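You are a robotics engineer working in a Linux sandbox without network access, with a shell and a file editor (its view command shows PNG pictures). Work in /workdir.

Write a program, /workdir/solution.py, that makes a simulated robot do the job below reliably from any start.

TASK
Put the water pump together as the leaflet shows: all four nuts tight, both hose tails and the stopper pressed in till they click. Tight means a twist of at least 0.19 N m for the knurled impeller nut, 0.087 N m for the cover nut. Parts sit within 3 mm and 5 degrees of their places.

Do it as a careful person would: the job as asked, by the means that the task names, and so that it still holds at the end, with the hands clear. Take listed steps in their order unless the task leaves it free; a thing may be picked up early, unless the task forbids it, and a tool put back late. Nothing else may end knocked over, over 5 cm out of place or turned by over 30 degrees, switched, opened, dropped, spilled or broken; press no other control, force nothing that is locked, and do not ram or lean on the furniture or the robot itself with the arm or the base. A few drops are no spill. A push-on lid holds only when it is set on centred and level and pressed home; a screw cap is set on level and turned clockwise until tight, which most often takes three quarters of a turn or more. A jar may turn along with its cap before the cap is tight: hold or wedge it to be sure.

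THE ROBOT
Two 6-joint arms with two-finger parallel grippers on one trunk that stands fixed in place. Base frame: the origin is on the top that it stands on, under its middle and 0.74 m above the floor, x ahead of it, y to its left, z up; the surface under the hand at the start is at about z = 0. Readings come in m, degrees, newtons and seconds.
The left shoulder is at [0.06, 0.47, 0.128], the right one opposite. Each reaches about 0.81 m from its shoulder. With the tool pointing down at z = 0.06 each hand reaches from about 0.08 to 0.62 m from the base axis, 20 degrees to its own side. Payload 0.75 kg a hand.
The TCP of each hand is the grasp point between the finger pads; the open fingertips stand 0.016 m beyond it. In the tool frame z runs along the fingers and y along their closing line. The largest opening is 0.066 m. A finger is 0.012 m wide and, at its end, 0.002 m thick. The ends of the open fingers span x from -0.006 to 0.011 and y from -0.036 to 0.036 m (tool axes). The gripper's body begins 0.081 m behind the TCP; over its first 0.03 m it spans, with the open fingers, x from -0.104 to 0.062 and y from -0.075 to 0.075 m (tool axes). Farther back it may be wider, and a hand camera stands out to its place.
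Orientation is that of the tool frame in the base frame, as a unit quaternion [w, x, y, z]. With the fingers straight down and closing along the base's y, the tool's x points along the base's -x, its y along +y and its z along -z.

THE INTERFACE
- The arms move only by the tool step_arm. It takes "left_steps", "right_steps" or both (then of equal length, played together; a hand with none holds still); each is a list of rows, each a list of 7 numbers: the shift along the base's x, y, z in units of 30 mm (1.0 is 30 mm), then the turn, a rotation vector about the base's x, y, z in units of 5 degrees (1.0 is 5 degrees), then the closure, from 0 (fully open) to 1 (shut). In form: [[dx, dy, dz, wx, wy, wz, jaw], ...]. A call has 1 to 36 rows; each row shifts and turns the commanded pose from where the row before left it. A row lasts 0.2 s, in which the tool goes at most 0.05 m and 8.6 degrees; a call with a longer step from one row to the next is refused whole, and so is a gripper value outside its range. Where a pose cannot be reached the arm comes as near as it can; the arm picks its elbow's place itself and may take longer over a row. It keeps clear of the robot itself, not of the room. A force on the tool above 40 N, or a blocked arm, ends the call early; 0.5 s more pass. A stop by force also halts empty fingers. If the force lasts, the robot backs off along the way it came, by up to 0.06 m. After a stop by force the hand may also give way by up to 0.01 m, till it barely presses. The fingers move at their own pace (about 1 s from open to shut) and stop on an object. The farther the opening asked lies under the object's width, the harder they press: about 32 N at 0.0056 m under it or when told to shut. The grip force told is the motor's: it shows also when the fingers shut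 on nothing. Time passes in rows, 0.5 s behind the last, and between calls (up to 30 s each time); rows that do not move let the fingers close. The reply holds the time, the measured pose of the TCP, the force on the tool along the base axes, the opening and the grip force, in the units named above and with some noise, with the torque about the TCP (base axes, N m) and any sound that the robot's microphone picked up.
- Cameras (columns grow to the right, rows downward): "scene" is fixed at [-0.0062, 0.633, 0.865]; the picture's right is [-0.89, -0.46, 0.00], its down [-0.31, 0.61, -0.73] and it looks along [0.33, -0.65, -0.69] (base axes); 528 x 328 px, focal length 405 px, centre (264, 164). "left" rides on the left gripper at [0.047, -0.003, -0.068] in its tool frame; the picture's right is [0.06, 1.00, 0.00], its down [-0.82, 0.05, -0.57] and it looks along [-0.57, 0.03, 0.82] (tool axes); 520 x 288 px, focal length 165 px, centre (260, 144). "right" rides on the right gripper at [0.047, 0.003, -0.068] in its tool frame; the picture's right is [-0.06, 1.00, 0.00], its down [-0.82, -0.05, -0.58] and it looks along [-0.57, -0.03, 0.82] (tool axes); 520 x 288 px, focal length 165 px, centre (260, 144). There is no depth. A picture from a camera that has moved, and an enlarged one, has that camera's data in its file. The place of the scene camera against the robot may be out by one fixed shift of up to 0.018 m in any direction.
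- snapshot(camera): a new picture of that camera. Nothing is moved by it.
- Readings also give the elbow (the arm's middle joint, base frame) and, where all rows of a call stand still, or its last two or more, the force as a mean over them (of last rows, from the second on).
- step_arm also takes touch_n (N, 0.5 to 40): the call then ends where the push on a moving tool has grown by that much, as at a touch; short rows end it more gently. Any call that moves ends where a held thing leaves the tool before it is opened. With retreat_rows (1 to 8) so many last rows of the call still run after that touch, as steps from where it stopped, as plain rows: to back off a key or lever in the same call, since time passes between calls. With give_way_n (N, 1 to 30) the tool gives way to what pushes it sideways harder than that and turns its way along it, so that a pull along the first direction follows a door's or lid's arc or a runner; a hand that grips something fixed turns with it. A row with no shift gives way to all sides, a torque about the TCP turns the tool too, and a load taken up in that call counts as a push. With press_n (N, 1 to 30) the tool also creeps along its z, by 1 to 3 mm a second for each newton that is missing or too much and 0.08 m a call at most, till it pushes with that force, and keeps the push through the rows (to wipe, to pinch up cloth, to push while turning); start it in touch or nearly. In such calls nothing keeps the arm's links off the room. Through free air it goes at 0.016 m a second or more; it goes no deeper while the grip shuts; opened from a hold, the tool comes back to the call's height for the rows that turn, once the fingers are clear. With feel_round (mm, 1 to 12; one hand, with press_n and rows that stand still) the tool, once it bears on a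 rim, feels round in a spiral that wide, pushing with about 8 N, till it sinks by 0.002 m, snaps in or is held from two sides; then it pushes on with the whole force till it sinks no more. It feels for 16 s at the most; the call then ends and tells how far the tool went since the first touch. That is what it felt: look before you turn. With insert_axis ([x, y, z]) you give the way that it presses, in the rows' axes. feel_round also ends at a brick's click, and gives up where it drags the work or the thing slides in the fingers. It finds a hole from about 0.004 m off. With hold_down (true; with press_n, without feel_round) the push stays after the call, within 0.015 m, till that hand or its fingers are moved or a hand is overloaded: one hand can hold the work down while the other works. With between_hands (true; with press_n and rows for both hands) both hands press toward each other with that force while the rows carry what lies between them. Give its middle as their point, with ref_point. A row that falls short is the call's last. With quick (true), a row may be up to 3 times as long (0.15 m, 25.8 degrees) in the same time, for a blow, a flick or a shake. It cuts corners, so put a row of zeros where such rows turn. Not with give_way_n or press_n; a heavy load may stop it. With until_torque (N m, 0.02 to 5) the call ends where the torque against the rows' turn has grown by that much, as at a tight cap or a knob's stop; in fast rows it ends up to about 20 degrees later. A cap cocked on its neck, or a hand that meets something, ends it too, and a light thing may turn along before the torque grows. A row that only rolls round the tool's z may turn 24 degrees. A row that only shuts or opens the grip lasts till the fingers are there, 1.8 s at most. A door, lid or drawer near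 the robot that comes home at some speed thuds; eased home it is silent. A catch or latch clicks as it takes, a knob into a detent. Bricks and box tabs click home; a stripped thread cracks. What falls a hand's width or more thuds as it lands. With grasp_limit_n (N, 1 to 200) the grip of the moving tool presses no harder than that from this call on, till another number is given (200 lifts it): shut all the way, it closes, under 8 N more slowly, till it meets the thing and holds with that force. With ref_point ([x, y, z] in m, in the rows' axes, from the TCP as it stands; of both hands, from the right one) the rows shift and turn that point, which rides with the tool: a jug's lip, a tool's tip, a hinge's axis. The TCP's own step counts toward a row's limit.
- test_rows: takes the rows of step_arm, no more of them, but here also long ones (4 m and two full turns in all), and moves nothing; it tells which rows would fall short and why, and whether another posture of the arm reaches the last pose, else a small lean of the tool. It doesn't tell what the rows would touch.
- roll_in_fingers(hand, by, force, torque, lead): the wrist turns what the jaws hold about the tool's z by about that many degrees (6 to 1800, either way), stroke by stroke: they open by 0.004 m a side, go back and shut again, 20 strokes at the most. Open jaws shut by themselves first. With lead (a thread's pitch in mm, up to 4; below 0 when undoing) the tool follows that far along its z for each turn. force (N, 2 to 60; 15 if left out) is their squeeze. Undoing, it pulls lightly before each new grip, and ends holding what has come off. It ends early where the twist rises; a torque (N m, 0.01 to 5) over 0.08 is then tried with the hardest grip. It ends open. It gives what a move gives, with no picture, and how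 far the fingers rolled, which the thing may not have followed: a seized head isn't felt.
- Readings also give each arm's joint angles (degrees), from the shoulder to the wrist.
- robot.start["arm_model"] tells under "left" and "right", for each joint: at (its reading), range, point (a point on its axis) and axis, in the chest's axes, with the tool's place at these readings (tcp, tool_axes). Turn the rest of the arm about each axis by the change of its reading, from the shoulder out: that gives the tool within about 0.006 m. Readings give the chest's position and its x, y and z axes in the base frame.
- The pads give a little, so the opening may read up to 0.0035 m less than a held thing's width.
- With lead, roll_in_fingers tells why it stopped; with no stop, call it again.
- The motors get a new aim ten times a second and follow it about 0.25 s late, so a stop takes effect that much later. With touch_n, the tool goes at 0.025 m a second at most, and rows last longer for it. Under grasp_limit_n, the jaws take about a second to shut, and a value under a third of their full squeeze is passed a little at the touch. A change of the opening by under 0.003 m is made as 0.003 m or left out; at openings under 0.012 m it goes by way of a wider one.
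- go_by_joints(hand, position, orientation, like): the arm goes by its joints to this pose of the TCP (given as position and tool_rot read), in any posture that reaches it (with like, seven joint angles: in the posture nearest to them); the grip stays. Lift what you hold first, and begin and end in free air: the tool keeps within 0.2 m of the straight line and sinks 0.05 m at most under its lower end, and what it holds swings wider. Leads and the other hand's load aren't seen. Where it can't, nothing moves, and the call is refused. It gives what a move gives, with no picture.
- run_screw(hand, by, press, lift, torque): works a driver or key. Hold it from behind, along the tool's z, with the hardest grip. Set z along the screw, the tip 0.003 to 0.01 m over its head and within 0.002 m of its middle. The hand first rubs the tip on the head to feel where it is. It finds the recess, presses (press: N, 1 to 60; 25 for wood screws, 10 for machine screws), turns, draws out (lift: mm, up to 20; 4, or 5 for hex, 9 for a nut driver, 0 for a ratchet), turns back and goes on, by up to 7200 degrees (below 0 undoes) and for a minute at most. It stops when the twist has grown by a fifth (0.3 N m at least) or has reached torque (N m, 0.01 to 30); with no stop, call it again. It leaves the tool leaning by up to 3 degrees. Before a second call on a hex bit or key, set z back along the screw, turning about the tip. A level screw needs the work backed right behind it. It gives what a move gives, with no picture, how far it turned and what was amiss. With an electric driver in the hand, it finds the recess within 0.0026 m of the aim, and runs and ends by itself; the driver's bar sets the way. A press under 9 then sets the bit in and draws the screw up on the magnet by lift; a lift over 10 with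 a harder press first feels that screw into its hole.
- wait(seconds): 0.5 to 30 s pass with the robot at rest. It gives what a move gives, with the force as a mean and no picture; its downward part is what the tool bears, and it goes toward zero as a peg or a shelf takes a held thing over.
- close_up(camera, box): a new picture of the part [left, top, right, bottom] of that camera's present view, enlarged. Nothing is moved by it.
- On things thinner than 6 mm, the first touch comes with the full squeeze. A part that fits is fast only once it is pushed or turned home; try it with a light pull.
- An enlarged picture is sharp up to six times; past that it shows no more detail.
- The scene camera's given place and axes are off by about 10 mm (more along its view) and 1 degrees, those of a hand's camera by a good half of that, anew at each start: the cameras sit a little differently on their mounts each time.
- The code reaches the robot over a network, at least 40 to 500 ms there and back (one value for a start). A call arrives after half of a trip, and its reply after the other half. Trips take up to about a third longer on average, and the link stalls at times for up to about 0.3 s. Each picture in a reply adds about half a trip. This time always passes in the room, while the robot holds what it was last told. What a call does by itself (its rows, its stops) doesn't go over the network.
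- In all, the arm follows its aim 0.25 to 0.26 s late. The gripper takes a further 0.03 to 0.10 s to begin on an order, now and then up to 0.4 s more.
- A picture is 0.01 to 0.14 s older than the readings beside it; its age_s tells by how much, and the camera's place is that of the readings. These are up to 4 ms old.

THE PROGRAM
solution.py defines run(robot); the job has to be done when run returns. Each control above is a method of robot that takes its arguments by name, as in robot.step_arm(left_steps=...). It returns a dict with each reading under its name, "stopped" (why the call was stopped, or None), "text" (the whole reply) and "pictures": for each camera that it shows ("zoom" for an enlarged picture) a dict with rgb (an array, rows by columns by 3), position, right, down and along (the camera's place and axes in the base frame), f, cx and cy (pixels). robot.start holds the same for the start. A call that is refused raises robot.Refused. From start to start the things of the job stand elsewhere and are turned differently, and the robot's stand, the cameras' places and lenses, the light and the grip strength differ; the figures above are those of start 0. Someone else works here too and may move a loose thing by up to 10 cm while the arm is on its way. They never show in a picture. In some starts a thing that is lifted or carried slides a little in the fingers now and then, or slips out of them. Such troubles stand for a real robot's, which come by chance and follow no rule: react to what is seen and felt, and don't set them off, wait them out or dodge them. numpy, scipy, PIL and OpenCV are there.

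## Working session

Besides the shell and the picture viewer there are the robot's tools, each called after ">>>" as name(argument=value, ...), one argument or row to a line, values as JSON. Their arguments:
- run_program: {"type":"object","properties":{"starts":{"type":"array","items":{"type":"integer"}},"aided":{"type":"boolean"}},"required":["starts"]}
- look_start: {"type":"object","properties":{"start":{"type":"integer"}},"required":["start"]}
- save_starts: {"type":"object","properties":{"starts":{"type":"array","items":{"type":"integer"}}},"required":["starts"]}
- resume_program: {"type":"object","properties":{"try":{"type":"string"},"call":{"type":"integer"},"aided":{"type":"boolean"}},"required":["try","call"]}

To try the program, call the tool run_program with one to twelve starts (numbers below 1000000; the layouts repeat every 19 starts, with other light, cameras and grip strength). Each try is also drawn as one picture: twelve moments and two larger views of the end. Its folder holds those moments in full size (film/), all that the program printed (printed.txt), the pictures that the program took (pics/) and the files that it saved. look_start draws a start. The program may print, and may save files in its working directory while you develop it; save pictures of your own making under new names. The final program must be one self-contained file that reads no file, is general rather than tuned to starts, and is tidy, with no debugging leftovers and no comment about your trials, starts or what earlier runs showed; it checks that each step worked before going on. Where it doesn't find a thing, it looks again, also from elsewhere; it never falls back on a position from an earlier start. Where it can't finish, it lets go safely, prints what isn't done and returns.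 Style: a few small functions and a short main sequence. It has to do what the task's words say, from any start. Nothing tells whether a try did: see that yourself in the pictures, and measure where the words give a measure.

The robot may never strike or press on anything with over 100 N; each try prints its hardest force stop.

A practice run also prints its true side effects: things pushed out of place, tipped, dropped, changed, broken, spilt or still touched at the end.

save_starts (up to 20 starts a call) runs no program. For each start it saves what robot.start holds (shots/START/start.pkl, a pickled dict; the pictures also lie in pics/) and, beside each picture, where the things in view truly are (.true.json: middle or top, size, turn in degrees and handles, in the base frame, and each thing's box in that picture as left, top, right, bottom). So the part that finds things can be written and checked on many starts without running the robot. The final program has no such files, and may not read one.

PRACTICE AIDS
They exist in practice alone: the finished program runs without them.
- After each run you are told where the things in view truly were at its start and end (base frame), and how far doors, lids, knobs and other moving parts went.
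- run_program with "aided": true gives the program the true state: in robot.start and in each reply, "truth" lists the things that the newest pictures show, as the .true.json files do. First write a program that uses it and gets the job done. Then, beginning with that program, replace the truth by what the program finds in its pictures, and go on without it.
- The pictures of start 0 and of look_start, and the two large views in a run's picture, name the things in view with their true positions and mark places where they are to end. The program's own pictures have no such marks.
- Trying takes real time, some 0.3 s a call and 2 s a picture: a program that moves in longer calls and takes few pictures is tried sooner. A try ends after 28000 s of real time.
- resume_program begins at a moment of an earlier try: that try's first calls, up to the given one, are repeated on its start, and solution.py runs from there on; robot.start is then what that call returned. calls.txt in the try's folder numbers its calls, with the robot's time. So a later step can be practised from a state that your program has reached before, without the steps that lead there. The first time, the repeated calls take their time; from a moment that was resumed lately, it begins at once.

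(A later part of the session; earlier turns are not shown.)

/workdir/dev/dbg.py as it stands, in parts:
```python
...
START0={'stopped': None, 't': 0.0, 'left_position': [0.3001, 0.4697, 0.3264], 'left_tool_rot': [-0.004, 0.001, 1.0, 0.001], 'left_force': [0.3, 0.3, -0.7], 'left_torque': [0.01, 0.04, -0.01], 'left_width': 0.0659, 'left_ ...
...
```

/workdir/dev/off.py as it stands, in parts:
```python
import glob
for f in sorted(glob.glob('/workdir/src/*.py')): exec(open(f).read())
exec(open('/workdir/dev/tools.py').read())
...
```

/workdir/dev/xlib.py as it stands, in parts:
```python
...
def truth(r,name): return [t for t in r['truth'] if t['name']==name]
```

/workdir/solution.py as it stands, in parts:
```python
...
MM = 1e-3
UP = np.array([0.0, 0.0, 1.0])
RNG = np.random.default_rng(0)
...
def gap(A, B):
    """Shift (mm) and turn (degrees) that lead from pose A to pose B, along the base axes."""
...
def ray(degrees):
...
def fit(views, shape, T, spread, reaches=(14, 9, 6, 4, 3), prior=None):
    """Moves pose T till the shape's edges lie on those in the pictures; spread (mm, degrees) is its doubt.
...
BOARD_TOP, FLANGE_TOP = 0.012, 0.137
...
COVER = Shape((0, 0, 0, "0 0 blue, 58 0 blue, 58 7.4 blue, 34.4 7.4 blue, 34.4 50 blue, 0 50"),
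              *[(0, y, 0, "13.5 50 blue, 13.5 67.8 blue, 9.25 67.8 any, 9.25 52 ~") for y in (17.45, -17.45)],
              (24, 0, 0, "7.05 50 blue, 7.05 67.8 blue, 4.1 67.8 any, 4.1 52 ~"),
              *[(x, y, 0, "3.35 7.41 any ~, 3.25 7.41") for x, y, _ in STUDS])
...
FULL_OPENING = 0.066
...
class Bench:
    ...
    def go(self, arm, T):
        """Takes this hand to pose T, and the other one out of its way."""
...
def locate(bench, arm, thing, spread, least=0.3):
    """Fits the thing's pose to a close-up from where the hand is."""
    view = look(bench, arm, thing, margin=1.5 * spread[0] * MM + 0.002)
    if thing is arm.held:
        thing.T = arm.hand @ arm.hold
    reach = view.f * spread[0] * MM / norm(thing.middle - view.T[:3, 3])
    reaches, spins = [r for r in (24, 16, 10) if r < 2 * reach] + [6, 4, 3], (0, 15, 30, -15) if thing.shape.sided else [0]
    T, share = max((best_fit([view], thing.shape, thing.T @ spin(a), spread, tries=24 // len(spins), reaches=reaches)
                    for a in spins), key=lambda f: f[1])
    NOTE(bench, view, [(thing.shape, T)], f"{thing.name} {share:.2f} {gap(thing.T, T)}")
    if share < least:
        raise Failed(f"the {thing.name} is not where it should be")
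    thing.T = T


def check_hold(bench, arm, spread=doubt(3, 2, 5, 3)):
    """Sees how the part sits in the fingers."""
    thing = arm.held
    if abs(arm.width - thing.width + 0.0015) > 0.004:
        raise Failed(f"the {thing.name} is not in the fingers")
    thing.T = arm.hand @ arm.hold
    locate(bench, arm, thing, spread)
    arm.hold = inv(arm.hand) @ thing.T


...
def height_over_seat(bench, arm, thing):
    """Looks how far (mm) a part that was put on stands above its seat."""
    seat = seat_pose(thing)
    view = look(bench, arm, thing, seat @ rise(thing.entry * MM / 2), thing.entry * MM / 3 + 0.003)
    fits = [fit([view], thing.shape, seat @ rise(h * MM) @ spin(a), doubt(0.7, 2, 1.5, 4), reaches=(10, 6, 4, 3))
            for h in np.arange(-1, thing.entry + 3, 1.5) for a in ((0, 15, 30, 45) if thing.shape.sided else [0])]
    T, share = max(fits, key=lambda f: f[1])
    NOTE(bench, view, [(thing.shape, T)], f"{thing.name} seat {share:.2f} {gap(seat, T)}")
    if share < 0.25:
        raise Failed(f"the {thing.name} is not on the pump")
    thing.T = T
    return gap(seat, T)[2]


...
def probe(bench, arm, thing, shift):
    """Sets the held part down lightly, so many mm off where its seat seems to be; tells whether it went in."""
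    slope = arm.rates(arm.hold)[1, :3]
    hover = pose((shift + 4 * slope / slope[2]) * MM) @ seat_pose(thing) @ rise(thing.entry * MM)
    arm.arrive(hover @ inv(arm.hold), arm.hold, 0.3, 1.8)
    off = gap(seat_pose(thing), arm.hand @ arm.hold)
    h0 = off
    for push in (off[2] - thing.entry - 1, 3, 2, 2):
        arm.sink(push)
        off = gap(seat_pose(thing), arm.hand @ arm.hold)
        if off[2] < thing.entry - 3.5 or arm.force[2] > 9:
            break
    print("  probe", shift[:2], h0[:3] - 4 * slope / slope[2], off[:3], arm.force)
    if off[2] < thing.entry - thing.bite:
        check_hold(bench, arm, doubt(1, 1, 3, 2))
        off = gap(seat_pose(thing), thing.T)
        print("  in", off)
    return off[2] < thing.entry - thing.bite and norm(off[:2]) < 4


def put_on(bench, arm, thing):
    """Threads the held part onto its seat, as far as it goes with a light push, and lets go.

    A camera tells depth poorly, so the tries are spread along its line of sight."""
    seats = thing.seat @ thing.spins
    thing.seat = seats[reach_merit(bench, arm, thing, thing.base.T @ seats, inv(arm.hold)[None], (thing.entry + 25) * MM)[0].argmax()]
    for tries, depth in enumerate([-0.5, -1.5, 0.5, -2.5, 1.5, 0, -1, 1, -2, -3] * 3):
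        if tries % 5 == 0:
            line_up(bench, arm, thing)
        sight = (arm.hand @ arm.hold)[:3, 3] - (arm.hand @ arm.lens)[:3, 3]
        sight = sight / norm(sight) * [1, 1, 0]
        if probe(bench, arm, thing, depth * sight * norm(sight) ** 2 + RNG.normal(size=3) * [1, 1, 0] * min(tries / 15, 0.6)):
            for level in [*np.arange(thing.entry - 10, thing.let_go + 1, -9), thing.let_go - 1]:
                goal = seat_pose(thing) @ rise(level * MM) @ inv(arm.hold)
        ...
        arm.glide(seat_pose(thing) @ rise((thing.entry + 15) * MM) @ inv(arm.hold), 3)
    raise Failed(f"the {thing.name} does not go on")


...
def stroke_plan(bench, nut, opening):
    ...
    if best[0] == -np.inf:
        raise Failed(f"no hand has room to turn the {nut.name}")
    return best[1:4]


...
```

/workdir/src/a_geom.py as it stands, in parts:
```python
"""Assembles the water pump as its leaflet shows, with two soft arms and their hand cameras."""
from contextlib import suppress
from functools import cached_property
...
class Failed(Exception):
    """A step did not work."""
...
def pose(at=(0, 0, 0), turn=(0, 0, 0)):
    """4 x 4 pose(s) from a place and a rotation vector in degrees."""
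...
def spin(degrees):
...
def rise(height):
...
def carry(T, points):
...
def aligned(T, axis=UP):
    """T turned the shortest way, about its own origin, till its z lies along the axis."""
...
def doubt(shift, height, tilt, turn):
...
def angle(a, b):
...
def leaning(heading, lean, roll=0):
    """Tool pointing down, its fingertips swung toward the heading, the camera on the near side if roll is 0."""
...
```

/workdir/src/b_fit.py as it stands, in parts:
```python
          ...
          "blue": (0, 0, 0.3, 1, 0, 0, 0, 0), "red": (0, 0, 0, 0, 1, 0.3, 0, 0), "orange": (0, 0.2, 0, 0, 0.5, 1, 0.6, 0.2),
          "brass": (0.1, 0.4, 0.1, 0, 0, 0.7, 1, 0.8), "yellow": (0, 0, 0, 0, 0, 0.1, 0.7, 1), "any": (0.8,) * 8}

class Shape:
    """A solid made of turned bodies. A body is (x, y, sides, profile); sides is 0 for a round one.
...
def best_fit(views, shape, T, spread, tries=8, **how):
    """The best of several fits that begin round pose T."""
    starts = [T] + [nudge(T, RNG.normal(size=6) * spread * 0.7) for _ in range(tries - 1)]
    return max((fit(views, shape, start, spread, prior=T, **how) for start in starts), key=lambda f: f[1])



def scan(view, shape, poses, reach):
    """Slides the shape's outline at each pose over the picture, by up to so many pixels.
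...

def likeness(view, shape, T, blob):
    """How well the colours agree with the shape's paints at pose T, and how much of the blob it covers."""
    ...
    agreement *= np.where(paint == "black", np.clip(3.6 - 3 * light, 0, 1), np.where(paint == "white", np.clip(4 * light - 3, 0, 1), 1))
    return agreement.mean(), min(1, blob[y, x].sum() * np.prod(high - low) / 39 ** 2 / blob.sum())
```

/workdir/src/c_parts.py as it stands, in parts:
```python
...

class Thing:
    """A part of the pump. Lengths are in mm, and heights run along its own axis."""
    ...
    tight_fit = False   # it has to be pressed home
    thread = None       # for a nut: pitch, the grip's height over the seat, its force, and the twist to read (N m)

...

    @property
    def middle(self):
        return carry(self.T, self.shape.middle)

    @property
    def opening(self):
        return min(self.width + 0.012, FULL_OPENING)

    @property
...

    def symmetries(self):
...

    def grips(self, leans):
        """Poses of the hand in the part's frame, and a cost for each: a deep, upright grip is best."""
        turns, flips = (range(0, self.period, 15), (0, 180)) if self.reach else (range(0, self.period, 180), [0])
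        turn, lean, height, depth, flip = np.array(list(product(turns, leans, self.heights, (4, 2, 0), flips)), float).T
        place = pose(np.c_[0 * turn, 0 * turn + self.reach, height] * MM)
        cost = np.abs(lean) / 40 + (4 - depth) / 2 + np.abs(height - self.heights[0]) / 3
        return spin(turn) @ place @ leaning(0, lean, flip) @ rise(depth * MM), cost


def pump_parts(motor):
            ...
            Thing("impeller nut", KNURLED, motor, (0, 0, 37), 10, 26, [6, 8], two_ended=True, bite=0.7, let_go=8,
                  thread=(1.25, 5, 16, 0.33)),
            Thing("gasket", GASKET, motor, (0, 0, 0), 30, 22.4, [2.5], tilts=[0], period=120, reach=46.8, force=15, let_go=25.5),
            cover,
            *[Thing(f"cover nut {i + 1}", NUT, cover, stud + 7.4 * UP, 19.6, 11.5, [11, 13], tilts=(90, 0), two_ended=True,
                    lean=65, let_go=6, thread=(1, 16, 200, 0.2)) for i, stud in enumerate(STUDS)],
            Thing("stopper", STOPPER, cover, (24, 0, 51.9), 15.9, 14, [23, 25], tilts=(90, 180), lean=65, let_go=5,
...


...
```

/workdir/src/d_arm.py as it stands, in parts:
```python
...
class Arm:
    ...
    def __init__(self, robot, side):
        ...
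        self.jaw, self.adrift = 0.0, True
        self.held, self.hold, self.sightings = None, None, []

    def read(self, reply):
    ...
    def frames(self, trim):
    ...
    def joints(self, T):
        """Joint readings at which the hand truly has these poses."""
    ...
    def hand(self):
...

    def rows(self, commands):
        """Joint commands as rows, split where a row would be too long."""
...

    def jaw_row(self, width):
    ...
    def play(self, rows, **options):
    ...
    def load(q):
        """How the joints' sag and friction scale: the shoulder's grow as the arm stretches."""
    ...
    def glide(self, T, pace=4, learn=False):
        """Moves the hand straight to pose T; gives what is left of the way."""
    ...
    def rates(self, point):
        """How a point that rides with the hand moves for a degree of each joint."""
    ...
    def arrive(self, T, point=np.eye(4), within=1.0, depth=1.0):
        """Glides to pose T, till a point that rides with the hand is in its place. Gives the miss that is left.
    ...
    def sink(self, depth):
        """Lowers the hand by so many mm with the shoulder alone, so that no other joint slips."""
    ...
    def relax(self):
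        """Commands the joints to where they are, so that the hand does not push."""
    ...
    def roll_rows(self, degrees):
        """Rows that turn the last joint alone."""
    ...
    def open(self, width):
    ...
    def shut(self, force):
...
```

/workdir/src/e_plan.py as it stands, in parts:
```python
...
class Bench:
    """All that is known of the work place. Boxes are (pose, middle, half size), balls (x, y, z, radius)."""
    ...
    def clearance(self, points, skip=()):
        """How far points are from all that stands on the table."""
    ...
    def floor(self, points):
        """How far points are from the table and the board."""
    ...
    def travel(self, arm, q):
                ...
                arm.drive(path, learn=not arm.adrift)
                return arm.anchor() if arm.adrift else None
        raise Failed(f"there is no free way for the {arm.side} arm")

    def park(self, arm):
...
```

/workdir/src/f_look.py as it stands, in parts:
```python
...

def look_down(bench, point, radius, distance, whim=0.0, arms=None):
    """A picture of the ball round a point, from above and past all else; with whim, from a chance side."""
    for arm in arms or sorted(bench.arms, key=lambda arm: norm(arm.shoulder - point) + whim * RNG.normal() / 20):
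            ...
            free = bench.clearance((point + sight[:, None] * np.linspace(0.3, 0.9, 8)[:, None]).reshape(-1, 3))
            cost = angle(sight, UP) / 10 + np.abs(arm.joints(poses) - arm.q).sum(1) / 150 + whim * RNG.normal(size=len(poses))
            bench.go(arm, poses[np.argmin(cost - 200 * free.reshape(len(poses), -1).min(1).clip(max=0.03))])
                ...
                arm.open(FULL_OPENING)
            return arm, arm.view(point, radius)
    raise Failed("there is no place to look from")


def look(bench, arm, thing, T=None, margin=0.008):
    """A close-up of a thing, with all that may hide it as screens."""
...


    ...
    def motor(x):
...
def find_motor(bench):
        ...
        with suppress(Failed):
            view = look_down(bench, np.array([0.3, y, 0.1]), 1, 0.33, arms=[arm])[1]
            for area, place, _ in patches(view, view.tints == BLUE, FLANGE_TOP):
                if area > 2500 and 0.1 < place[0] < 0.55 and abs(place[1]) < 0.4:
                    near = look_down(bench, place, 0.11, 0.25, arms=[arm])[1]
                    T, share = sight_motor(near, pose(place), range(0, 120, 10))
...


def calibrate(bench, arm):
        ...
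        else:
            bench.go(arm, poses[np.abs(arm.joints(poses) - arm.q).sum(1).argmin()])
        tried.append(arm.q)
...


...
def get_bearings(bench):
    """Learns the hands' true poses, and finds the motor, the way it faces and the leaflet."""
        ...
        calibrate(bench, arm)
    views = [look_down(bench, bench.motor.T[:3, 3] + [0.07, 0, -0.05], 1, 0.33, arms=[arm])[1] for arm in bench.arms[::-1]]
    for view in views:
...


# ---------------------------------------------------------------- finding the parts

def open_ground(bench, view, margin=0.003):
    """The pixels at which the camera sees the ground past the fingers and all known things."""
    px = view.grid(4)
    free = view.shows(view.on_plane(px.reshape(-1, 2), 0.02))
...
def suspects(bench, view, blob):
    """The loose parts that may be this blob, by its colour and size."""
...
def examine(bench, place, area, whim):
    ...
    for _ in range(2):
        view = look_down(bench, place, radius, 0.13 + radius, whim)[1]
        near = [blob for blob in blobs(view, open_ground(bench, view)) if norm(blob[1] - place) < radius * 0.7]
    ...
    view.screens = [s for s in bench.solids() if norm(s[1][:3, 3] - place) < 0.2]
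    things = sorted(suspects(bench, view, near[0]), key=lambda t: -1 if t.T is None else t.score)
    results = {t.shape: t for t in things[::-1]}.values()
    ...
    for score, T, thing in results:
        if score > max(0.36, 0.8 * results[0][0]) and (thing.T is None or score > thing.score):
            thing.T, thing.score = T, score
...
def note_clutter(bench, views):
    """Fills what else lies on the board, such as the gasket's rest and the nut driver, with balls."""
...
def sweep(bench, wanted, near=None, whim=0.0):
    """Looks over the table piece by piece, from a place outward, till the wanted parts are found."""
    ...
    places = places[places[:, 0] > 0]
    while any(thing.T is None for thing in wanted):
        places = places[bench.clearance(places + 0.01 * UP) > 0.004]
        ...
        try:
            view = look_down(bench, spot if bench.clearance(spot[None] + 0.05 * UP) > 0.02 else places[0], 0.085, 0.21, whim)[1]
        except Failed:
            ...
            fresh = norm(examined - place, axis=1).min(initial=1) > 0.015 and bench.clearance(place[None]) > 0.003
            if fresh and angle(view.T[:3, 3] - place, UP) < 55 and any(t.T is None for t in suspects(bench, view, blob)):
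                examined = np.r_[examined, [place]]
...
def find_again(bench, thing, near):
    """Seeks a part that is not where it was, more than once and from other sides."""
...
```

```bash
cd /workdir && df -h . | tail -1 && cat > src/g_handle.py <<'EOF'

# ---------------------------------------------------------------- choosing a grip

STANDOFF, LIFT = 0.045, 0.035


def access(bench, arm, thing, poses, grips, width, offsets):
    """Rates each grip (rows) on the part at each pose (columns), with the hand lifted and drawn back by the offsets."""
    T = poses[None] @ grips[:, None]
    lean, skew = angle(T[..., :3, 2], -UP), np.abs(T[..., 2, 1])
    merit = np.where((lean < 72) & (skew < 0.45), -(lean / 40) ** 2 - 8 * skew, -np.inf)
    for lift, back in offsets:
        free = merit > -np.inf
        merit[free] += bench.merit(arm, rise(lift) @ T[free] @ rise(-back), width, [thing])
    return merit


def at_rest(bench, thing, T, grips):
    """For each arm, grip and symmetry: how well the part can be taken from pose T, or laid there."""
    return np.array([access(bench, arm, thing, T @ thing.symmetries(), grips, thing.opening, [(0, 0), (0, STANDOFF), (LIFT, 0)])
                     for arm in bench.arms])


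def at_seat(bench, arm, thing, grips):
    """For each grip and spin: how well the arm can put the part on."""
    offsets = [(thing.let_go * MM, 0), ((thing.entry + 30) * MM, 0)]
    return access(bench, arm, thing, thing.place @ thing.spins, grips, thing.width + 0.004, offsets)


def free_spots(bench, thing):
    """Chance poses in which the part may rest on a free piece of the board."""
    _, middle, half = bench.board
    places = bench.ground[(bench.ground[:, 2] > 0) & (np.abs(bench.ground - middle) < np.subtract(half, thing.shape.radius))[:, :2].all(1)]
    places = carry(bench.site, RNG.permutation(places)[:3000] * [1, 1, 0])
    room = bench.clearance(places + 0.018 * UP, [thing])
    resting = pose(turn=[0, thing.tilts[0], 0]) @ pose(-thing.shape.middle)
    outline = carry(resting, thing.shape.fixed[0])
    places = places[room > min(norm(outline[:, :2], axis=1).max() + 0.012, 0.066)][:250]
    return pose(places + (BOARD_TOP - outline[:, 2].min()) * UP) @ spin(RNG.uniform(0, 360, len(places))) @ resting


def plan(bench, thing, whim):
    """The arm and grip to take the part with; also a place to lay it, if that is the better way to its seat."""
    grips, cost = thing.grips()
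    cost = cost + whim * RNG.normal(size=len(cost))
    give = np.array([at_seat(bench, arm, thing, grips).max(1) for arm in bench.arms]) - cost
    give[:, angle(grips[:, :3, 2], -UP) > thing.lean + 1] = -np.inf
    take = at_rest(bench, thing, rested(bench, thing), grips)
    options = [((take.max(2) + give).max(), take.max(2) + give, None, None)]
    for T in free_spots(bench, thing) if options[0][0] < -13 else []:
        there = at_rest(bench, thing, T, grips)
        first = take.max(2) + there.max(2) - cost
        options.append((min(first.max(), (there.max(2) + give).max()) - 3, first, T, there))
        if sum(option[0] > -np.inf for option in options) > 20:
            break
    best, merit, spot, there = max(options, key=lambda option: option[0])
    if best == -np.inf:
        raise Failed(f"no hand can bring the {thing.name} to its seat")
    which = np.unravel_index(merit.argmax(), merit.shape)
    thing.T = thing.T @ thing.symmetries()[take[which].argmax()]
    return bench.arms[which[0]], grips[which[1]], None if spot is None else spot @ thing.symmetries()[there[which].argmax()]


def rested(bench, thing):
    """The part's pose, moved to touch the ground if it is near it."""
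    height = bench.floor(carry(thing.T, thing.shape.fixed[0])).min()
    return rise(-height * (height < 0.005)) @ thing.T


# ---------------------------------------------------------------- picking and placing

def locate(bench, arm, thing, spread, least=0.3):
    """Fits the thing's pose to a close-up from where the hand is. All of the pump moves as one."""
    view = look(bench, arm, thing, margin=1.5 * spread[0] * MM + 0.002)
    if thing is arm.held:
        thing.T = arm.hand @ arm.hold
    reach = view.f * spread[0] * MM / norm(thing.middle - view.T[:3, 3])
    reaches, rolls = [r for r in (24, 16, 10) if r < 2 * reach] + [6, 4, 3], thing.shape.rolls
    T, share = max((best_fit([view], thing.shape, thing.T @ spin(a), spread, tries=24 // len(rolls), reaches=reaches)
                    for a in rolls), key=lambda f: f[1])
    if share < least or not (thing.mounted or arm.held or likeness(view, thing.shape, T)[0] > 0.35):
        raise Failed(f"the {thing.name} is not where it should be")
    if thing.period <= 15:
        T = pose((T - thing.T)[:3, 3]) @ aligned(thing.T, T[:3, 2])
    change = T @ inv(thing.T)
    for moved in [t for t in [bench.motor, *bench.things] if t.mounted] if thing.mounted else [thing]:
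        moved.T = change @ moved.T


def check_hold(bench, arm, spread=doubt(3, 2, 5, 3)):
    """Sees how the part sits in the fingers."""
    thing = arm.held
    if not arm.holding:
        raise Failed(f"the {thing.name} is not in the fingers")
    thing.T = arm.hand @ arm.hold
    locate(bench, arm, thing, spread)
    arm.hold = inv(arm.hand) @ thing.T


def pick(bench, arm, thing, grip):
    arm.open(thing.opening)
    bench.go(arm, thing.T @ grip @ rise(-STANDOFF))
    locate(bench, arm, thing, doubt(5, 3, 3, 5))
    arm.glide(thing.T @ grip @ rise(-0.02), learn=True)
    locate(bench, arm, thing, doubt(3, 2, 2, 2))
    arm.arrive(thing.T @ grip, within=0.7, depth=1)
    arm.shut(thing.force)
    arm.held, arm.hold, arm.source = thing, inv(arm.hand) @ thing.T, arm.hand
    arm.glide(rise(LIFT) @ arm.hand, 5)
    check_hold(bench, arm)


def touch_down(arm, way):
    """Lowers the hand onto what should lie so many mm below, with a light push; it may go 3.5 mm farther."""
    level = arm.hand[2, 3] / MM - way
    for push in (way - 1, 3, 2, 2):
        arm.sink(push)
        if arm.hand[2, 3] / MM < level - 3.5 or arm.force[2] > 9:
            break


def release(arm):
    """Lets go, and draws the hand up and a little back."""
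    thing = arm.held
    thing.T = arm.hand @ arm.hold
    arm.relax()
    arm.open(min(thing.width + (0.004 if thing.let_go else 0.007), FULL_OPENING))
    arm.held = None
    arm.glide(rise(0.025) @ arm.hand @ rise(-0.005), 5)


def set_down(bench, arm, T):
    """Lays the held part on the table, with the hand at pose T."""
    bench.go(arm, rise(LIFT) @ T)
    arm.arrive(rise(0.005) @ T, within=3, depth=2.5)
    touch_down(arm, gap(T, arm.hand)[2])
    release(arm)


def fetch(bench, thing, whim):
    """Gets the part into a hand that can put it on."""
    for _ in range(3):
        arm, grip, spot = plan(bench, thing, whim)
        pick(bench, arm, thing, grip)
        if spot is None:
            return arm
        set_down(bench, arm, spot @ inv(arm.hold))
    raise Failed(f"the {thing.name} does not come to lie well")


def line_up(bench, arm, thing):
    """Brings the held part over its seat, and looks at both. The cover hides the motor, which is seen from beside it."""
    def over(height):
        return thing.place @ rise((thing.entry + height) * MM) @ inv(arm.hold)
    if thing.shape is COVER:
        aside = pose(ray(np.arange(0, 360, 20)) * 0.11) @ over(35)
        seen = carry(inv(aside @ arm.lens), [thing.base.middle])[:, 0]
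        bench.go(arm, arm.nearest(aside[(bench.merit(arm, aside, arm.width) > -np.inf) & (np.abs(seen[:, 1] / seen[:, 2]) < 0.5)]))
        locate(bench, arm, thing.base, doubt(3, 0.3, 0.15, 1))
    bench.go(arm, over(30))
    arm.glide(over(15), learn=True)
    check_hold(bench, arm)
    if thing.shape is not COVER:
        locate(bench, arm, thing.base, doubt(2, 0.7, 0.3, 1))


def probe(bench, arm, thing, shift):
    """Sets the held part down lightly, so many mm off where its seat seems to be; tells whether it went in."""
    slope = arm.rates(arm.hold)[1, :3]
    hover = pose((shift + 4 * slope / slope[2]) * MM) @ thing.place @ rise(thing.entry * MM)
    arm.arrive(hover @ inv(arm.hold), arm.hold, 0.3, 1.8)
    touch_down(arm, gap(thing.place, arm.hand @ arm.hold)[2] - thing.entry)
    if gap(thing.place, arm.hand @ arm.hold)[2] < thing.entry - thing.bite:
        check_hold(bench, arm, doubt(1, 1, 3, 2))
    off = gap(thing.place, arm.hand @ arm.hold)
    return off[2] < thing.entry - thing.bite and norm(off[:2]) < 4


def put_on(bench, arm, thing):
    """Threads the held part onto its seat, as far as it goes with a light push, and lets go.

    A camera tells depth poorly, so the tries are spread along its line of sight."""
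    spins = at_seat(bench, arm, thing, np.array([thing.grip_of(arm.hold)]))[0]
    thing.seat = thing.seat @ thing.spins[spins.argmax()]
    for tries, depth in enumerate([-0.5, -1.5, 0.5, -2.5, 1.5, 0, -1, 1, -2, -3] * 3):
        if tries % 5 == 0:
            line_up(bench, arm, thing)
        sight = (arm.hand @ arm.hold)[:3, 3] - (arm.hand @ arm.lens)[:3, 3]
        sight = sight / norm(sight) * [1, 1, 0]
        if probe(bench, arm, thing, depth * sight * norm(sight) ** 2 + RNG.normal(size=3) * [1, 1, 0] * min(tries / 15, 0.6)):
            for level in [*np.arange(thing.entry - 10, thing.let_go + 1, -9), thing.let_go - 1]:
                goal = thing.place @ rise(level * MM) @ inv(arm.hold)
                goal[:2, 3] = arm.hand[:2, 3]
                if gap(goal, arm.hand)[2] > 3 and arm.glide(goal, 3)[2] < -4:
                    break
            thing.mounted = True
            return release(arm)
        arm.glide(thing.place @ rise((thing.entry + 15) * MM) @ inv(arm.hold), 3)
    raise Failed(f"the {thing.name} does not go on")


# ---------------------------------------------------------------- making fast

def height_over_seat(bench, arm, thing):
    """Looks how far (mm) a part that was put on stands above its seat."""
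    view = look(bench, arm, thing, thing.place @ rise(thing.entry * MM / 2), thing.entry * MM / 3 + 0.003)
    T, share = max((fit([view], thing.shape, thing.place @ rise(h * MM) @ spin(a), doubt(0.7, 2, 1.5, 4), reaches=(10, 6, 4, 3))
                    for h in np.arange(-1, thing.entry + 3, 1.5) for a in thing.shape.rolls), key=lambda f: f[1])
    if share < 0.25:
        raise Failed(f"the {thing.name} is not on the pump")
    thing.T = T
    return gap(thing.place, T)[2]


def inspect(bench, thing):
    """The part's height over its seat, from a slanting look. If it shows from no side, it has come off."""
    for whim in (0, 2, 4):
        with suppress(Failed):
            arm = take_view(bench, carry(thing.place, thing.shape.middle), 0.15, whim, slant=45)
            locate(bench, arm, thing.base, doubt(3, 0.7, 0.3, 1))
            return height_over_seat(bench, arm, thing)
    thing.mounted = False
    raise Failed(f"the {thing.name} is not on the pump")


def stroke_plan(bench, nut, opening):
    """The arm, the hand's pose on the nut's seat in the middle of a stroke, and the stroke's angle that turn it best."""
    rolls, options = np.arange(0, 360, 4), []
    for arm, (heading, lean) in product(bench.arms, [(0, 0), *product(range(0, 360, 30), (5, 10, 15, 20))]):
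        off_axis = arm.frames(arm.trim)[1][:3, 3] * [0.5, 0.5, 0]
        T = rise(nut.thread.height * MM) @ leaning(heading, lean, rolls) @ pose(off_axis + [0, 0, 0.003])
        merit = bench.merit(arm, nut.place @ T, opening, [nut])
        for half in range(4, 9):
            worst = np.min([np.roll(merit, i) for i in range(-half, half + 1)], 0)
            options.append((worst.max() + min(half, 6) + half / 5 - lean / 5, arm, T[worst.argmax()], 8 * half))
    best = max(options, key=lambda option: option[0])
    if best[0] == -np.inf:
        raise Failed(f"no hand has room to turn the {nut.name}")
    return best[1:]


def tighten(arm, nut, opening, stroke):
    """Turns the nut on in small steps; tells whether its twist was reached in three strokes."""
    turned, firm = stroke, 0
    for tries in range(45):
        arm.play(arm.jaw_row(opening) + arm.roll_rows(-turned) + arm.jaw_row(0), grasp_limit_n=200)
        goal, twists = nut.thread.twist * (1.1 - 0.005 * tries), [0]
        for turned in range(8, stroke + 1, 8):
            arm.play(arm.roll_rows(8))
            twists.append(arm.twist)
            if twists[-1] > goal and (twists[-2] > goal or twists[-1] > 1.2 * goal):
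                firm += 1
                break
        if firm == 3:
            break
    arm.play(arm.jaw_row(opening) + arm.roll_rows(stroke / 2 - turned))
    return firm == 3


def screw(bench, nut):
    """Runs a nut that stands on its thread down by short strokes; tells whether it then got tight."""
    opening = nut.width + 0.005
    arm, middle, stroke = stroke_plan(bench, nut, opening)
    arm.open(opening + 0.01)
    bench.go(arm, nut.place @ rise(0.05) @ middle)
    locate(bench, arm, nut.base, doubt(2, 0.7, 0.3, 1))
    arm.glide(nut.place @ rise(0.03) @ middle, learn=True)
    height = height_over_seat(bench, arm, nut)
    arm.open(opening)
    arm.arrive(nut.place @ middle, within=0.7)
    arm.play(arm.roll_rows(stroke / 2))
    for _ in range(int((height - 1) / nut.thread.pitch * 360 / max(stroke, 60))):
        arm.play(arm.jaw_row(opening) + arm.roll_rows(-stroke) + arm.jaw_row(0) + arm.roll_rows(stroke), grasp_limit_n=nut.thread.grip)
    tight = tighten(arm, nut, opening, stroke)
    arm.glide(nut.place @ rise(0.035) @ middle, 5)
    return tight


def press(bench, thing):
    """Pushes a part home with the fingertips; tells whether the push was firm."""
    top, opening = np.multiply(thing.top, MM)
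    turn, lean = np.array(list(product(range(0, 360, 15), (0, 8, -8, 16, -16, 24, -24, 32, -32)))).T
    tips = rise(top) @ leaning(turn, lean) @ pose(np.outer(-4 * np.sign(lean), [MM, 0, 0]))
    lift = gap(thing.place, thing.T)[2] * MM
    merits = [sum(bench.merit(arm, thing.place @ rise(h) @ tips, opening, [thing, bench.motor]) for h in (0, lift + 0.04))
              - np.abs(lean) / 4 for arm in bench.arms]
    if np.max(merits) == -np.inf:
        raise Failed(f"no hand has room to press the {thing.name}")
    which, best = np.unravel_index(np.argmax(merits), np.shape(merits))
    arm = bench.arms[which]
    arm.open(opening)
    bench.go(arm, thing.place @ rise(lift + 0.04) @ tips[best])
    arm.glide(thing.place @ rise(lift + 0.03) @ tips[best], learn=True)
    locate(bench, arm, thing.base, doubt(2, 0.7, 0.3, 1))
    lift = height_over_seat(bench, arm, thing) * MM
    home = pose((thing.T - thing.place)[:3, 3] * [1, 1, 0]) @ thing.place @ tips[best]
    arm.arrive(rise(lift + 0.004) @ home, within=0.8, depth=2.5)
    aim, force = np.array([0, 0, lift + 0.004]), np.zeros(3)
    while force[2] < 32 and aim[2] > -0.02:
        aim += np.r_[0.12 * force[:2] * (force[2] > 10), -np.clip((33 - force[2]) / 3.5, 1, 6)] * MM
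        arm.glide(pose(aim) @ home, 2)
        force = arm.force
    arm.glide(rise(lift + 0.035) @ home, 3)
    return force[2] >= 32


def secure(bench, thing):
    """Screws or presses a part that was put on till it sits on its seat, and fast if it has to be."""
    fast = not (thing.thread or thing.tight_fit)
    for _ in range(4):
        if inspect(bench, thing) < thing.slack and fast:
            return
        fast = (screw if thing.thread else press)(bench, thing)
    raise Failed(f"the {thing.name} does not go home")
EOF
cat > src/h_main.py <<'EOF'


# ---------------------------------------------------------------- the job

def come_clear(bench, arm):
    """After a mishap: draws the hand up from what it is near, and lays back what it still holds."""
    arm.relax()
    if not arm.holding:
        arm.held = None
        arm.open(min(arm.width + 0.005, FULL_OPENING))
    with suppress(Failed):
        for _ in range(5):
            if bench.room(arm, arm.hand, arm.width, load=True)[0] < 0.012:
                arm.glide(rise(0.015) @ arm.hand @ rise(-0.003), 3)
    if arm.held:
        set_down(bench, arm, arm.source)


def install(bench, thing, troubles):
    """Fetches one part, puts it on and makes it fast; after a mishap, looks where it is and tries again."""
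    near = bench.motor.middle
    for attempt in range(7):
        try:
            if not thing.mounted:
                find_again(bench, thing, near)
                put_on(bench, fetch(bench, thing, whim=attempt / 3), thing)
            return secure(bench, thing)
        except troubles as trouble:
            reason = trouble
            for arm in bench.arms:
                with suppress(troubles):
                    come_clear(bench, arm)
            if not thing.mounted and thing.T is not None:
                near, thing.T, thing.score = thing.middle, None, 0
    raise Failed(reason)


def run(robot):
    bench, troubles = Bench(robot), (Failed, robot.Refused, ValueError)
    to_do = list(bench.things)
    try:
        get_bearings(bench)
        note_clutter(bench, sweep(bench, to_do))
        while to_do:
            install(bench, to_do[0], troubles)
            to_do.pop(0)
    except troubles as trouble:
        print(f"Stopped, as {trouble}. Not done: {', '.join(thing.name for thing in to_do)}.")
    for arm in bench.arms:
        with suppress(troubles):
            bench.park(arm)
EOF
python3 - <<'EOF'
import re
def sub(f,a,b,n=1):
    s=open(f).read(); assert a in s,(f,a); open(f,'w').write(s.replace(a,b,n))
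A,B,C,D,E,F=['src/'+n+'.py' for n in 'a_geom b_fit c_parts d_arm e_plan f_look'.split()]
sub(A,'from contextlib import suppress','from collections import namedtuple\nfrom contextlib import suppress')
sub(B,'def likeness(view, shape, T, blob):','def likeness(view, shape, T, blob=None):')
sub(B,'    return agreement.mean(), min(1,','    return agreement.mean(), blob is None or min(1,')
sub(B,'"any": (0.8,) * 8}\n','"any": (0.8,) * 8}\n\n')
sub(B,'key=lambda f: f[1])\n\n\n\n','key=lambda f: f[1])\n\n\n')
sub(C,'class Thing:','''# A nut's pitch (mm), the grip's height over its seat (mm), the grip to run it down (N) and the twist to read (N m).
Thread = namedtuple("Thread", "pitch height grip twist")


class Thing:''')
sub(C,'''    thread = None       # for a nut: pitch, the grip's height over the seat, its force, and the twist to read (N m)''','''    thread = None       # if it is a nut
    slack = 2.0         # how far over its seat it may seem to stand in the end''')
sub(C,'thread=(1.25','thread=Thread(1.25'); sub(C,'thread=(1, ','thread=Thread(1, ')
sub(C,'''    def grips(self, leans):
        """Poses of the hand in the part's frame, and a cost for each: a deep, upright grip is best."""
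        turns, flips = (range(0, self.period, 15), (0, 180)) if self.reach else (range(0, self.period, 180), [0])
''','''    def grips(self):
        """Poses of the hand in the part's frame, and a cost for each: a deep grip is best."""
        turns, flips = (range(0, self.period, 15), (0, 180)) if self.reach else (range(0, self.period, 180), [0])
        leans = range(-135, 136, 15) if self.period <= 15 else range(-45, 46, 15)
''')
sub(C,'cost = np.abs(lean) / 40 + (4 - depth)','cost = (4 - depth)')
sub(C,'22.4, [2.5], tilts=[0], period=120, reach=46.8, force=15, let_go=25.5)','22.4, [2.5, 1.2], tilts=[0], period=120, reach=46.8, force=15, let_go=25.5,\n                  slack=30)')
sub(D,'self.held, self.hold, self.sightings = None, None, []','self.held, self.hold, self.source, self.sightings = None, None, None, []')
sub(D,'''    def rows(self, commands):''','''    @property
    def holding(self):
        return bool(self.held) and abs(self.width - self.held.width + 0.0015) < 0.004

    def nearest(self, poses):
        return poses[np.abs(self.joints(poses) - self.q).sum(1).argmin()]

    def rows(self, commands):''')
sub(F,'poses[np.abs(arm.joints(poses) - arm.q).sum(1).argmin()]','arm.nearest(poses)')
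sub(F,'''def look_down(bench, point, radius, distance, whim=0.0, arms=None):
    """A picture of the ball round a point, from above and past all else; with whim, from a chance side."""''','''def take_view(bench, point, distance, whim=0.0, slant=0, arms=None):
    """Brings a camera to where it sees the point past all else, at about this slant; with whim, from a chance side."""''')
sub(F,'cost = angle(sight, UP) / 10 +','cost = np.abs(angle(sight, UP) - slant) / 10 +')
sub(F,'''            return arm, arm.view(point, radius)
''','''            return arm
''')
sub(F,'view = look_down(bench, np.array([0.3, y, 0.1]), 1, 0.33, arms=[arm])[1]','view = look_down(bench, np.array([0.3, y, 0.1]), 1, 0.33, arms=[arm])')
sub(F,'near = look_down(bench, place, 0.11, 0.25, arms=[arm])[1]','near = look_down(bench, place, 0.11, 0.25, arms=[arm])')
sub(F,'1, 0.33, arms=[arm])[1] for arm','1, 0.33, arms=[arm]) for arm')
sub(F,'view = look_down(bench, place, radius, 0.13 + radius, whim)[1]','view = look_down(bench, place, radius, 0.13 + radius, whim=whim)')
sub(F,'0.085, 0.21, whim)[1]','0.085, 0.21, whim=whim)')
sub(F,'''def look(bench, arm, thing''','''def look_down(bench, point, radius, distance, **how):
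    """A picture of the ball round a point, from above."""
    return take_view(bench, point, distance, **how).view(point, radius)


def look(bench, arm, thing''')
sub(F,'while any(thing.T is None for thing in wanted):','while any(thing.score < SURE for thing in wanted):')
sub(F,'any(t.T is None for t in suspects(bench, view, blob))','any(t.score < SURE for t in suspects(bench, view, blob))')
sub(F,'''# ---------------------------------------------------------------- finding the parts
''','''# ---------------------------------------------------------------- finding the parts

SURE = 0.48     # no other thing gets a part's picture score this high

''')
sub(F,'''    things = sorted(suspects(bench, view, near[0]), key=lambda t: -1 if t.T is None else t.score)''','''    things = sorted(suspects(bench, view, near[0]), key=lambda t: t.score)''')
sub(F,'(thing.T is None or score > thing.score)','score > thing.score')
G='src/g_handle.py'
sub(G,'np.array([thing.grip_of(arm.hold)])','inv(arm.hold)[None]')
EOF
```

```text
/dev/vda        252G  2.4G   79G   3% /
```

```bash
cd /workdir && cat > dev/sub.py <<'EOF'
import glob
def sub(a,b,n=1):
    hits=[f for f in sorted(glob.glob('/workdir/src/*.py')) if a in open(f).read()]
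    assert len(hits)==1,(hits,a[:80])
    s=open(hits[0]).read(); assert n==0 or s.count(a)==n,(s.count(a),a[:80]); open(hits[0],'w').write(s.replace(a,b))
EOF
python3 - <<'EOF'
exec(open('dev/sub.py').read())
sub('''    spins = at_seat(bench, arm, thing, inv(arm.hold)[None])[0]
    thing.seat = thing.seat @ thing.spins[spins.argmax()]
''','')
sub('''def at_seat(bench, arm, thing, grips):
    """For each grip and spin: how well the arm can put the part on."""
    offsets = [(thing.let_go * MM, 0), ((thing.entry + 30) * MM, 0)]
    return access(bench, arm, thing, thing.place @ thing.spins, grips, thing.width + 0.004, offsets)
''','''def at_seat(bench, thing, grips):
    """For each arm, grip and spin: how well the part can be put on."""
    offsets = [(thing.let_go * MM, 0), ((thing.entry + 30) * MM, 0)]
    merit = np.array([access(bench, arm, thing, thing.place @ thing.spins, grips, thing.width + 0.004, offsets) for arm in bench.arms])
    merit[:, angle(grips[:, :3, 2], -UP) > thing.lean + 1] = -np.inf
    return merit
''')
sub('''    give = np.array([at_seat(bench, arm, thing, grips).max(1) for arm in bench.arms]) - cost
    give[:, angle(grips[:, :3, 2], -UP) > thing.lean + 1] = -np.inf
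    take = at_rest(bench, thing, rested(bench, thing), grips)
''','''    take, seats = at_rest(bench, thing, rested(bench, thing), grips), at_seat(bench, thing, grips)
    give = seats.max(2) - cost
''')
sub('''    thing.T = thing.T @ thing.symmetries()[take[which].argmax()]
''','''    thing.T, thing.seat = thing.T @ thing.symmetries()[take[which].argmax()], thing.seat @ thing.spins[seats[which].argmax()]
''')
EOF
cat > dev/plantest.py <<'EOF'
exec(open('dev/off.py').read())
exec(open('dev/dbg.py').read().split('class Counted')[0])
class R: start=START0
TN={'ceramic ring':'ceramic seal ring','shaft seal':'sprung shaft seal','impeller':'brass impeller','impeller nut':'knurled impeller nut','gasket':'pump gasket','cover':'pump cover','cover nut':'cover nut','black hose tail':'black hose tail','orange hose tail':'orange hose tail','stopper':'priming stopper','strainer':'inlet strainer'}
TR=pickle.load(open('dev/truths.pkl','rb'))
def setup(k):
    b=Bench(R); truth=list(TR[k]); m=[t for t in truth if t['name']=='pump motor'][0]['centre']
    b.motor.T=pose([m[0],m[1],FLANGE_TOP]); b.site=pose([m[0],m[1],0]); b.board=(b.site,(0.145,0,0),(0.275,0.35,BOARD_TOP)); b.leaflet=(b.site,(0.318,0.13,0.15),(0.1,0.215,0.15))
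    g=np.array(list(product(np.arange(-.128,.2,.004),np.arange(-.348,.35,.004),[1.]))); b.ground=g
    B=[(0.07+x,0.245+y,0.018,0.006) for x in(-.03,.03) for y in np.arange(-.06,.061,.006)]+[(0.17,y,0.027,0.016) for y in np.arange(-.175,-.09,.01)]+[(0.17,y,0.02,0.008) for y in np.arange(-.31,-.18,.008)]
    b.balls=np.array(B)+[m[0],m[1],0,0]
    for th in b.things:
        c=[t for t in truth if t['name']==TN[th.name.rstrip('123 ')]]
        if not c: continue
        t=c[0]; truth.remove(t)
        Rr=spin(t['yaw']+90)@pose(turn=[0,t['tilt'],0]); th.T=pose(t['centre'])@Rr@pose(-th.shape.middle)
        if 5<t['tilt']<80:
            c=np.array(t['centre'])-[m[0],m[1],0]; out=np.array([-1,0,0.]) if abs(c[0]+.13)<abs(abs(c[1])-.35) else np.array([0,np.sign(c[1]),0.])
            if t['tilt']<60: th.T=pose(t['centre'])@pose(turn=np.cross(UP,out)*t['tilt'])@spin(t['yaw']+90)@pose(-th.shape.middle)
    return b
def job(k):
    b=setup(k); s='%2d '%k
    for th in b.things:
        t0=time.time()
        if th.T is not None:
          try:
            for leg in range(3):
                a,g,spot=plan(b,th,0); s+=f"{a.side[0]}{angle((th.T@g)[:3,2],-UP):.0f}/{angle(((th.place if spot is None else spot)@g)[:3,2],-UP):.0f}"
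                if spot is None: break
                th.T=spot; s+='>'
          except Failed as e: s+='FAIL'
        if time.time()-t0>8: s+=f'({time.time()-t0:.0f}s)'
        s+=' | '; th.T=th.place; th.mounted=True
    print(s,flush=True)
if __name__=='__main__':
    cv2.setNumThreads(1)
    from multiprocessing import Pool
    Pool(2).map(job,[int(a) for a in sys.argv[1:]] or range(19),1)
EOF
OMP_NUM_THREADS=1 timeout 560 python3 dev/plantest.py 2>&1 | tail -30
```

```text
 1 l0/0 | l15/15 | l15/15 | l30/30 | l0/0 | r0/0>l30/30 | r30/60 | r30/60 |  | r33/60 | l33/60 | r30/60 | l30/30 | 
 2 r45/45>r0/0(15s) | r15/15 | r30/30 | r0/0 | r30/30 | r14/15 | r30/60 | l30/60 |  | FAIL(22s) | r25/45 | r30/60 | r30/60 | 
 0 r15/15 | r15/15 | r15/15 | r30/30 | r30/30 | r0/0 | r0/0>r30/60 | r30/60 | FAIL(38s) | r45/45 | r45/45 | l45/45>r45/45(12s) | r15/15 | 
 3 l15/15 | l0/0 | l15/15 | l15/15 | l0/0 | r0/0>l30/30 | l30/60 | l45/45 | r30/60 | r30/60 | l45/45 | l33/60 | l15/15 | 
 5 l15/15 | l30/30 | l10/30 | l15/15 | l0/0 | r11/0>l30/30 | r30/60 | r30/60 | r30/60 | r45/45 | FAIL(15s) | FAIL(15s) | l30/30 | 
 4 l12/15 | l15/15 | l8/15 | l15/15 | l0/0 | r30/30 | FAIL(35s) | r30/60 | r30/60 | r33/60 | r33/60 | FAIL(14s) | l30/30 | 
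 6 l15/15 | l15/15 | l4/15 | l45/45>l15/15(30s) | l0/0 | r30/30 | l30/60 | r45/45 | r30/60 | r15/15>r30/60 | r33/60 | l21/15>l30/60 | l30/30 | 
 8 l22/30 | l15/15 | l15/15 | l15/15 | l0/0 | r28/30 | r30/60 | r30/60 |  | r15/0>r30/60 | r15/0>r45/45 | r45/45 | FAIL(109s) | 
 7 l0/0 | l15/15 | l15/15 | FAIL(142s) | l0/0 | r15/15 | r30/60 | FAIL(36s) | r30/60 | r30/60 | r15/15>r45/45 | r30/60 | l30/60 | 
10 r0/0 | l30/30 | l30/30 | r15/15 | l15/15 | r15/15 | l30/60 | l30/60 | r45/45 | r45/45 | r45/45 | r30/60 | l30/30 | 
11 r15/15 | l15/15 | l11/30 | r15/15 | l0/0 | r30/30 | r30/60 | r15/0>r45/45(9s) | r15/0>r30/60 | r30/60 | r30/60 | r30/60 | l15/15 | 
12 l30/30 | r30/30 | l10/30 | l45/45>l30/30(20s) | l0/0 | r15/15 | r30/60 | r30/60 |  | r45/45 | l21/15>l30/60 |  | l30/30 | 
13 r30/30 | l0/0 | l0/0 | l30/30 | l0/0 | r0/0>l30/30 | r30/60 | r30/60 | r30/60 | r30/60 | r15/0>r45/45 | r45/45 | l15/15 | 
14 l15/15 | l0/0 | l10/30 | l15/15 | l0/0 | r0/0>l30/30 | l30/60 | FAIL(37s) | l30/60 | r30/60 | l33/60 | FAIL(14s) | l15/15 | 
 9 l0/0 | l20/15 | l0/0 | l30/30 | l0/0 | r10/0>l15/15 | l30/60 | r30/30>l30/60 | FAIL(34s) | FAIL(20s) | r30/60 | r30/60 | FAIL(101s) | 
15 l30/30 | l30/30 | l30/30 | l30/30 | l15/15 | r15/15 | r30/60 |  |  | r30/60 | r31/45 | l45/45>l30/60(8s) | r30/30 | 
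17 r15/15 | l8/30 | l15/15 | l15/15 | l0/0 | r30/30 | l30/60 | l30/60 | FAIL(38s) | r30/60 | r30/60 | FAIL(14s) | r30/30 | 
16 l15/15 | l15/15 | l9/15 | l45/45>l15/15(19s) | l0/0 | r11/0>l30/30 | l30/60 | FAIL(36s) | r30/60 | r0/0>r30/60 | l15/15>l45/45 | r33/60 | l28/60 | 
```

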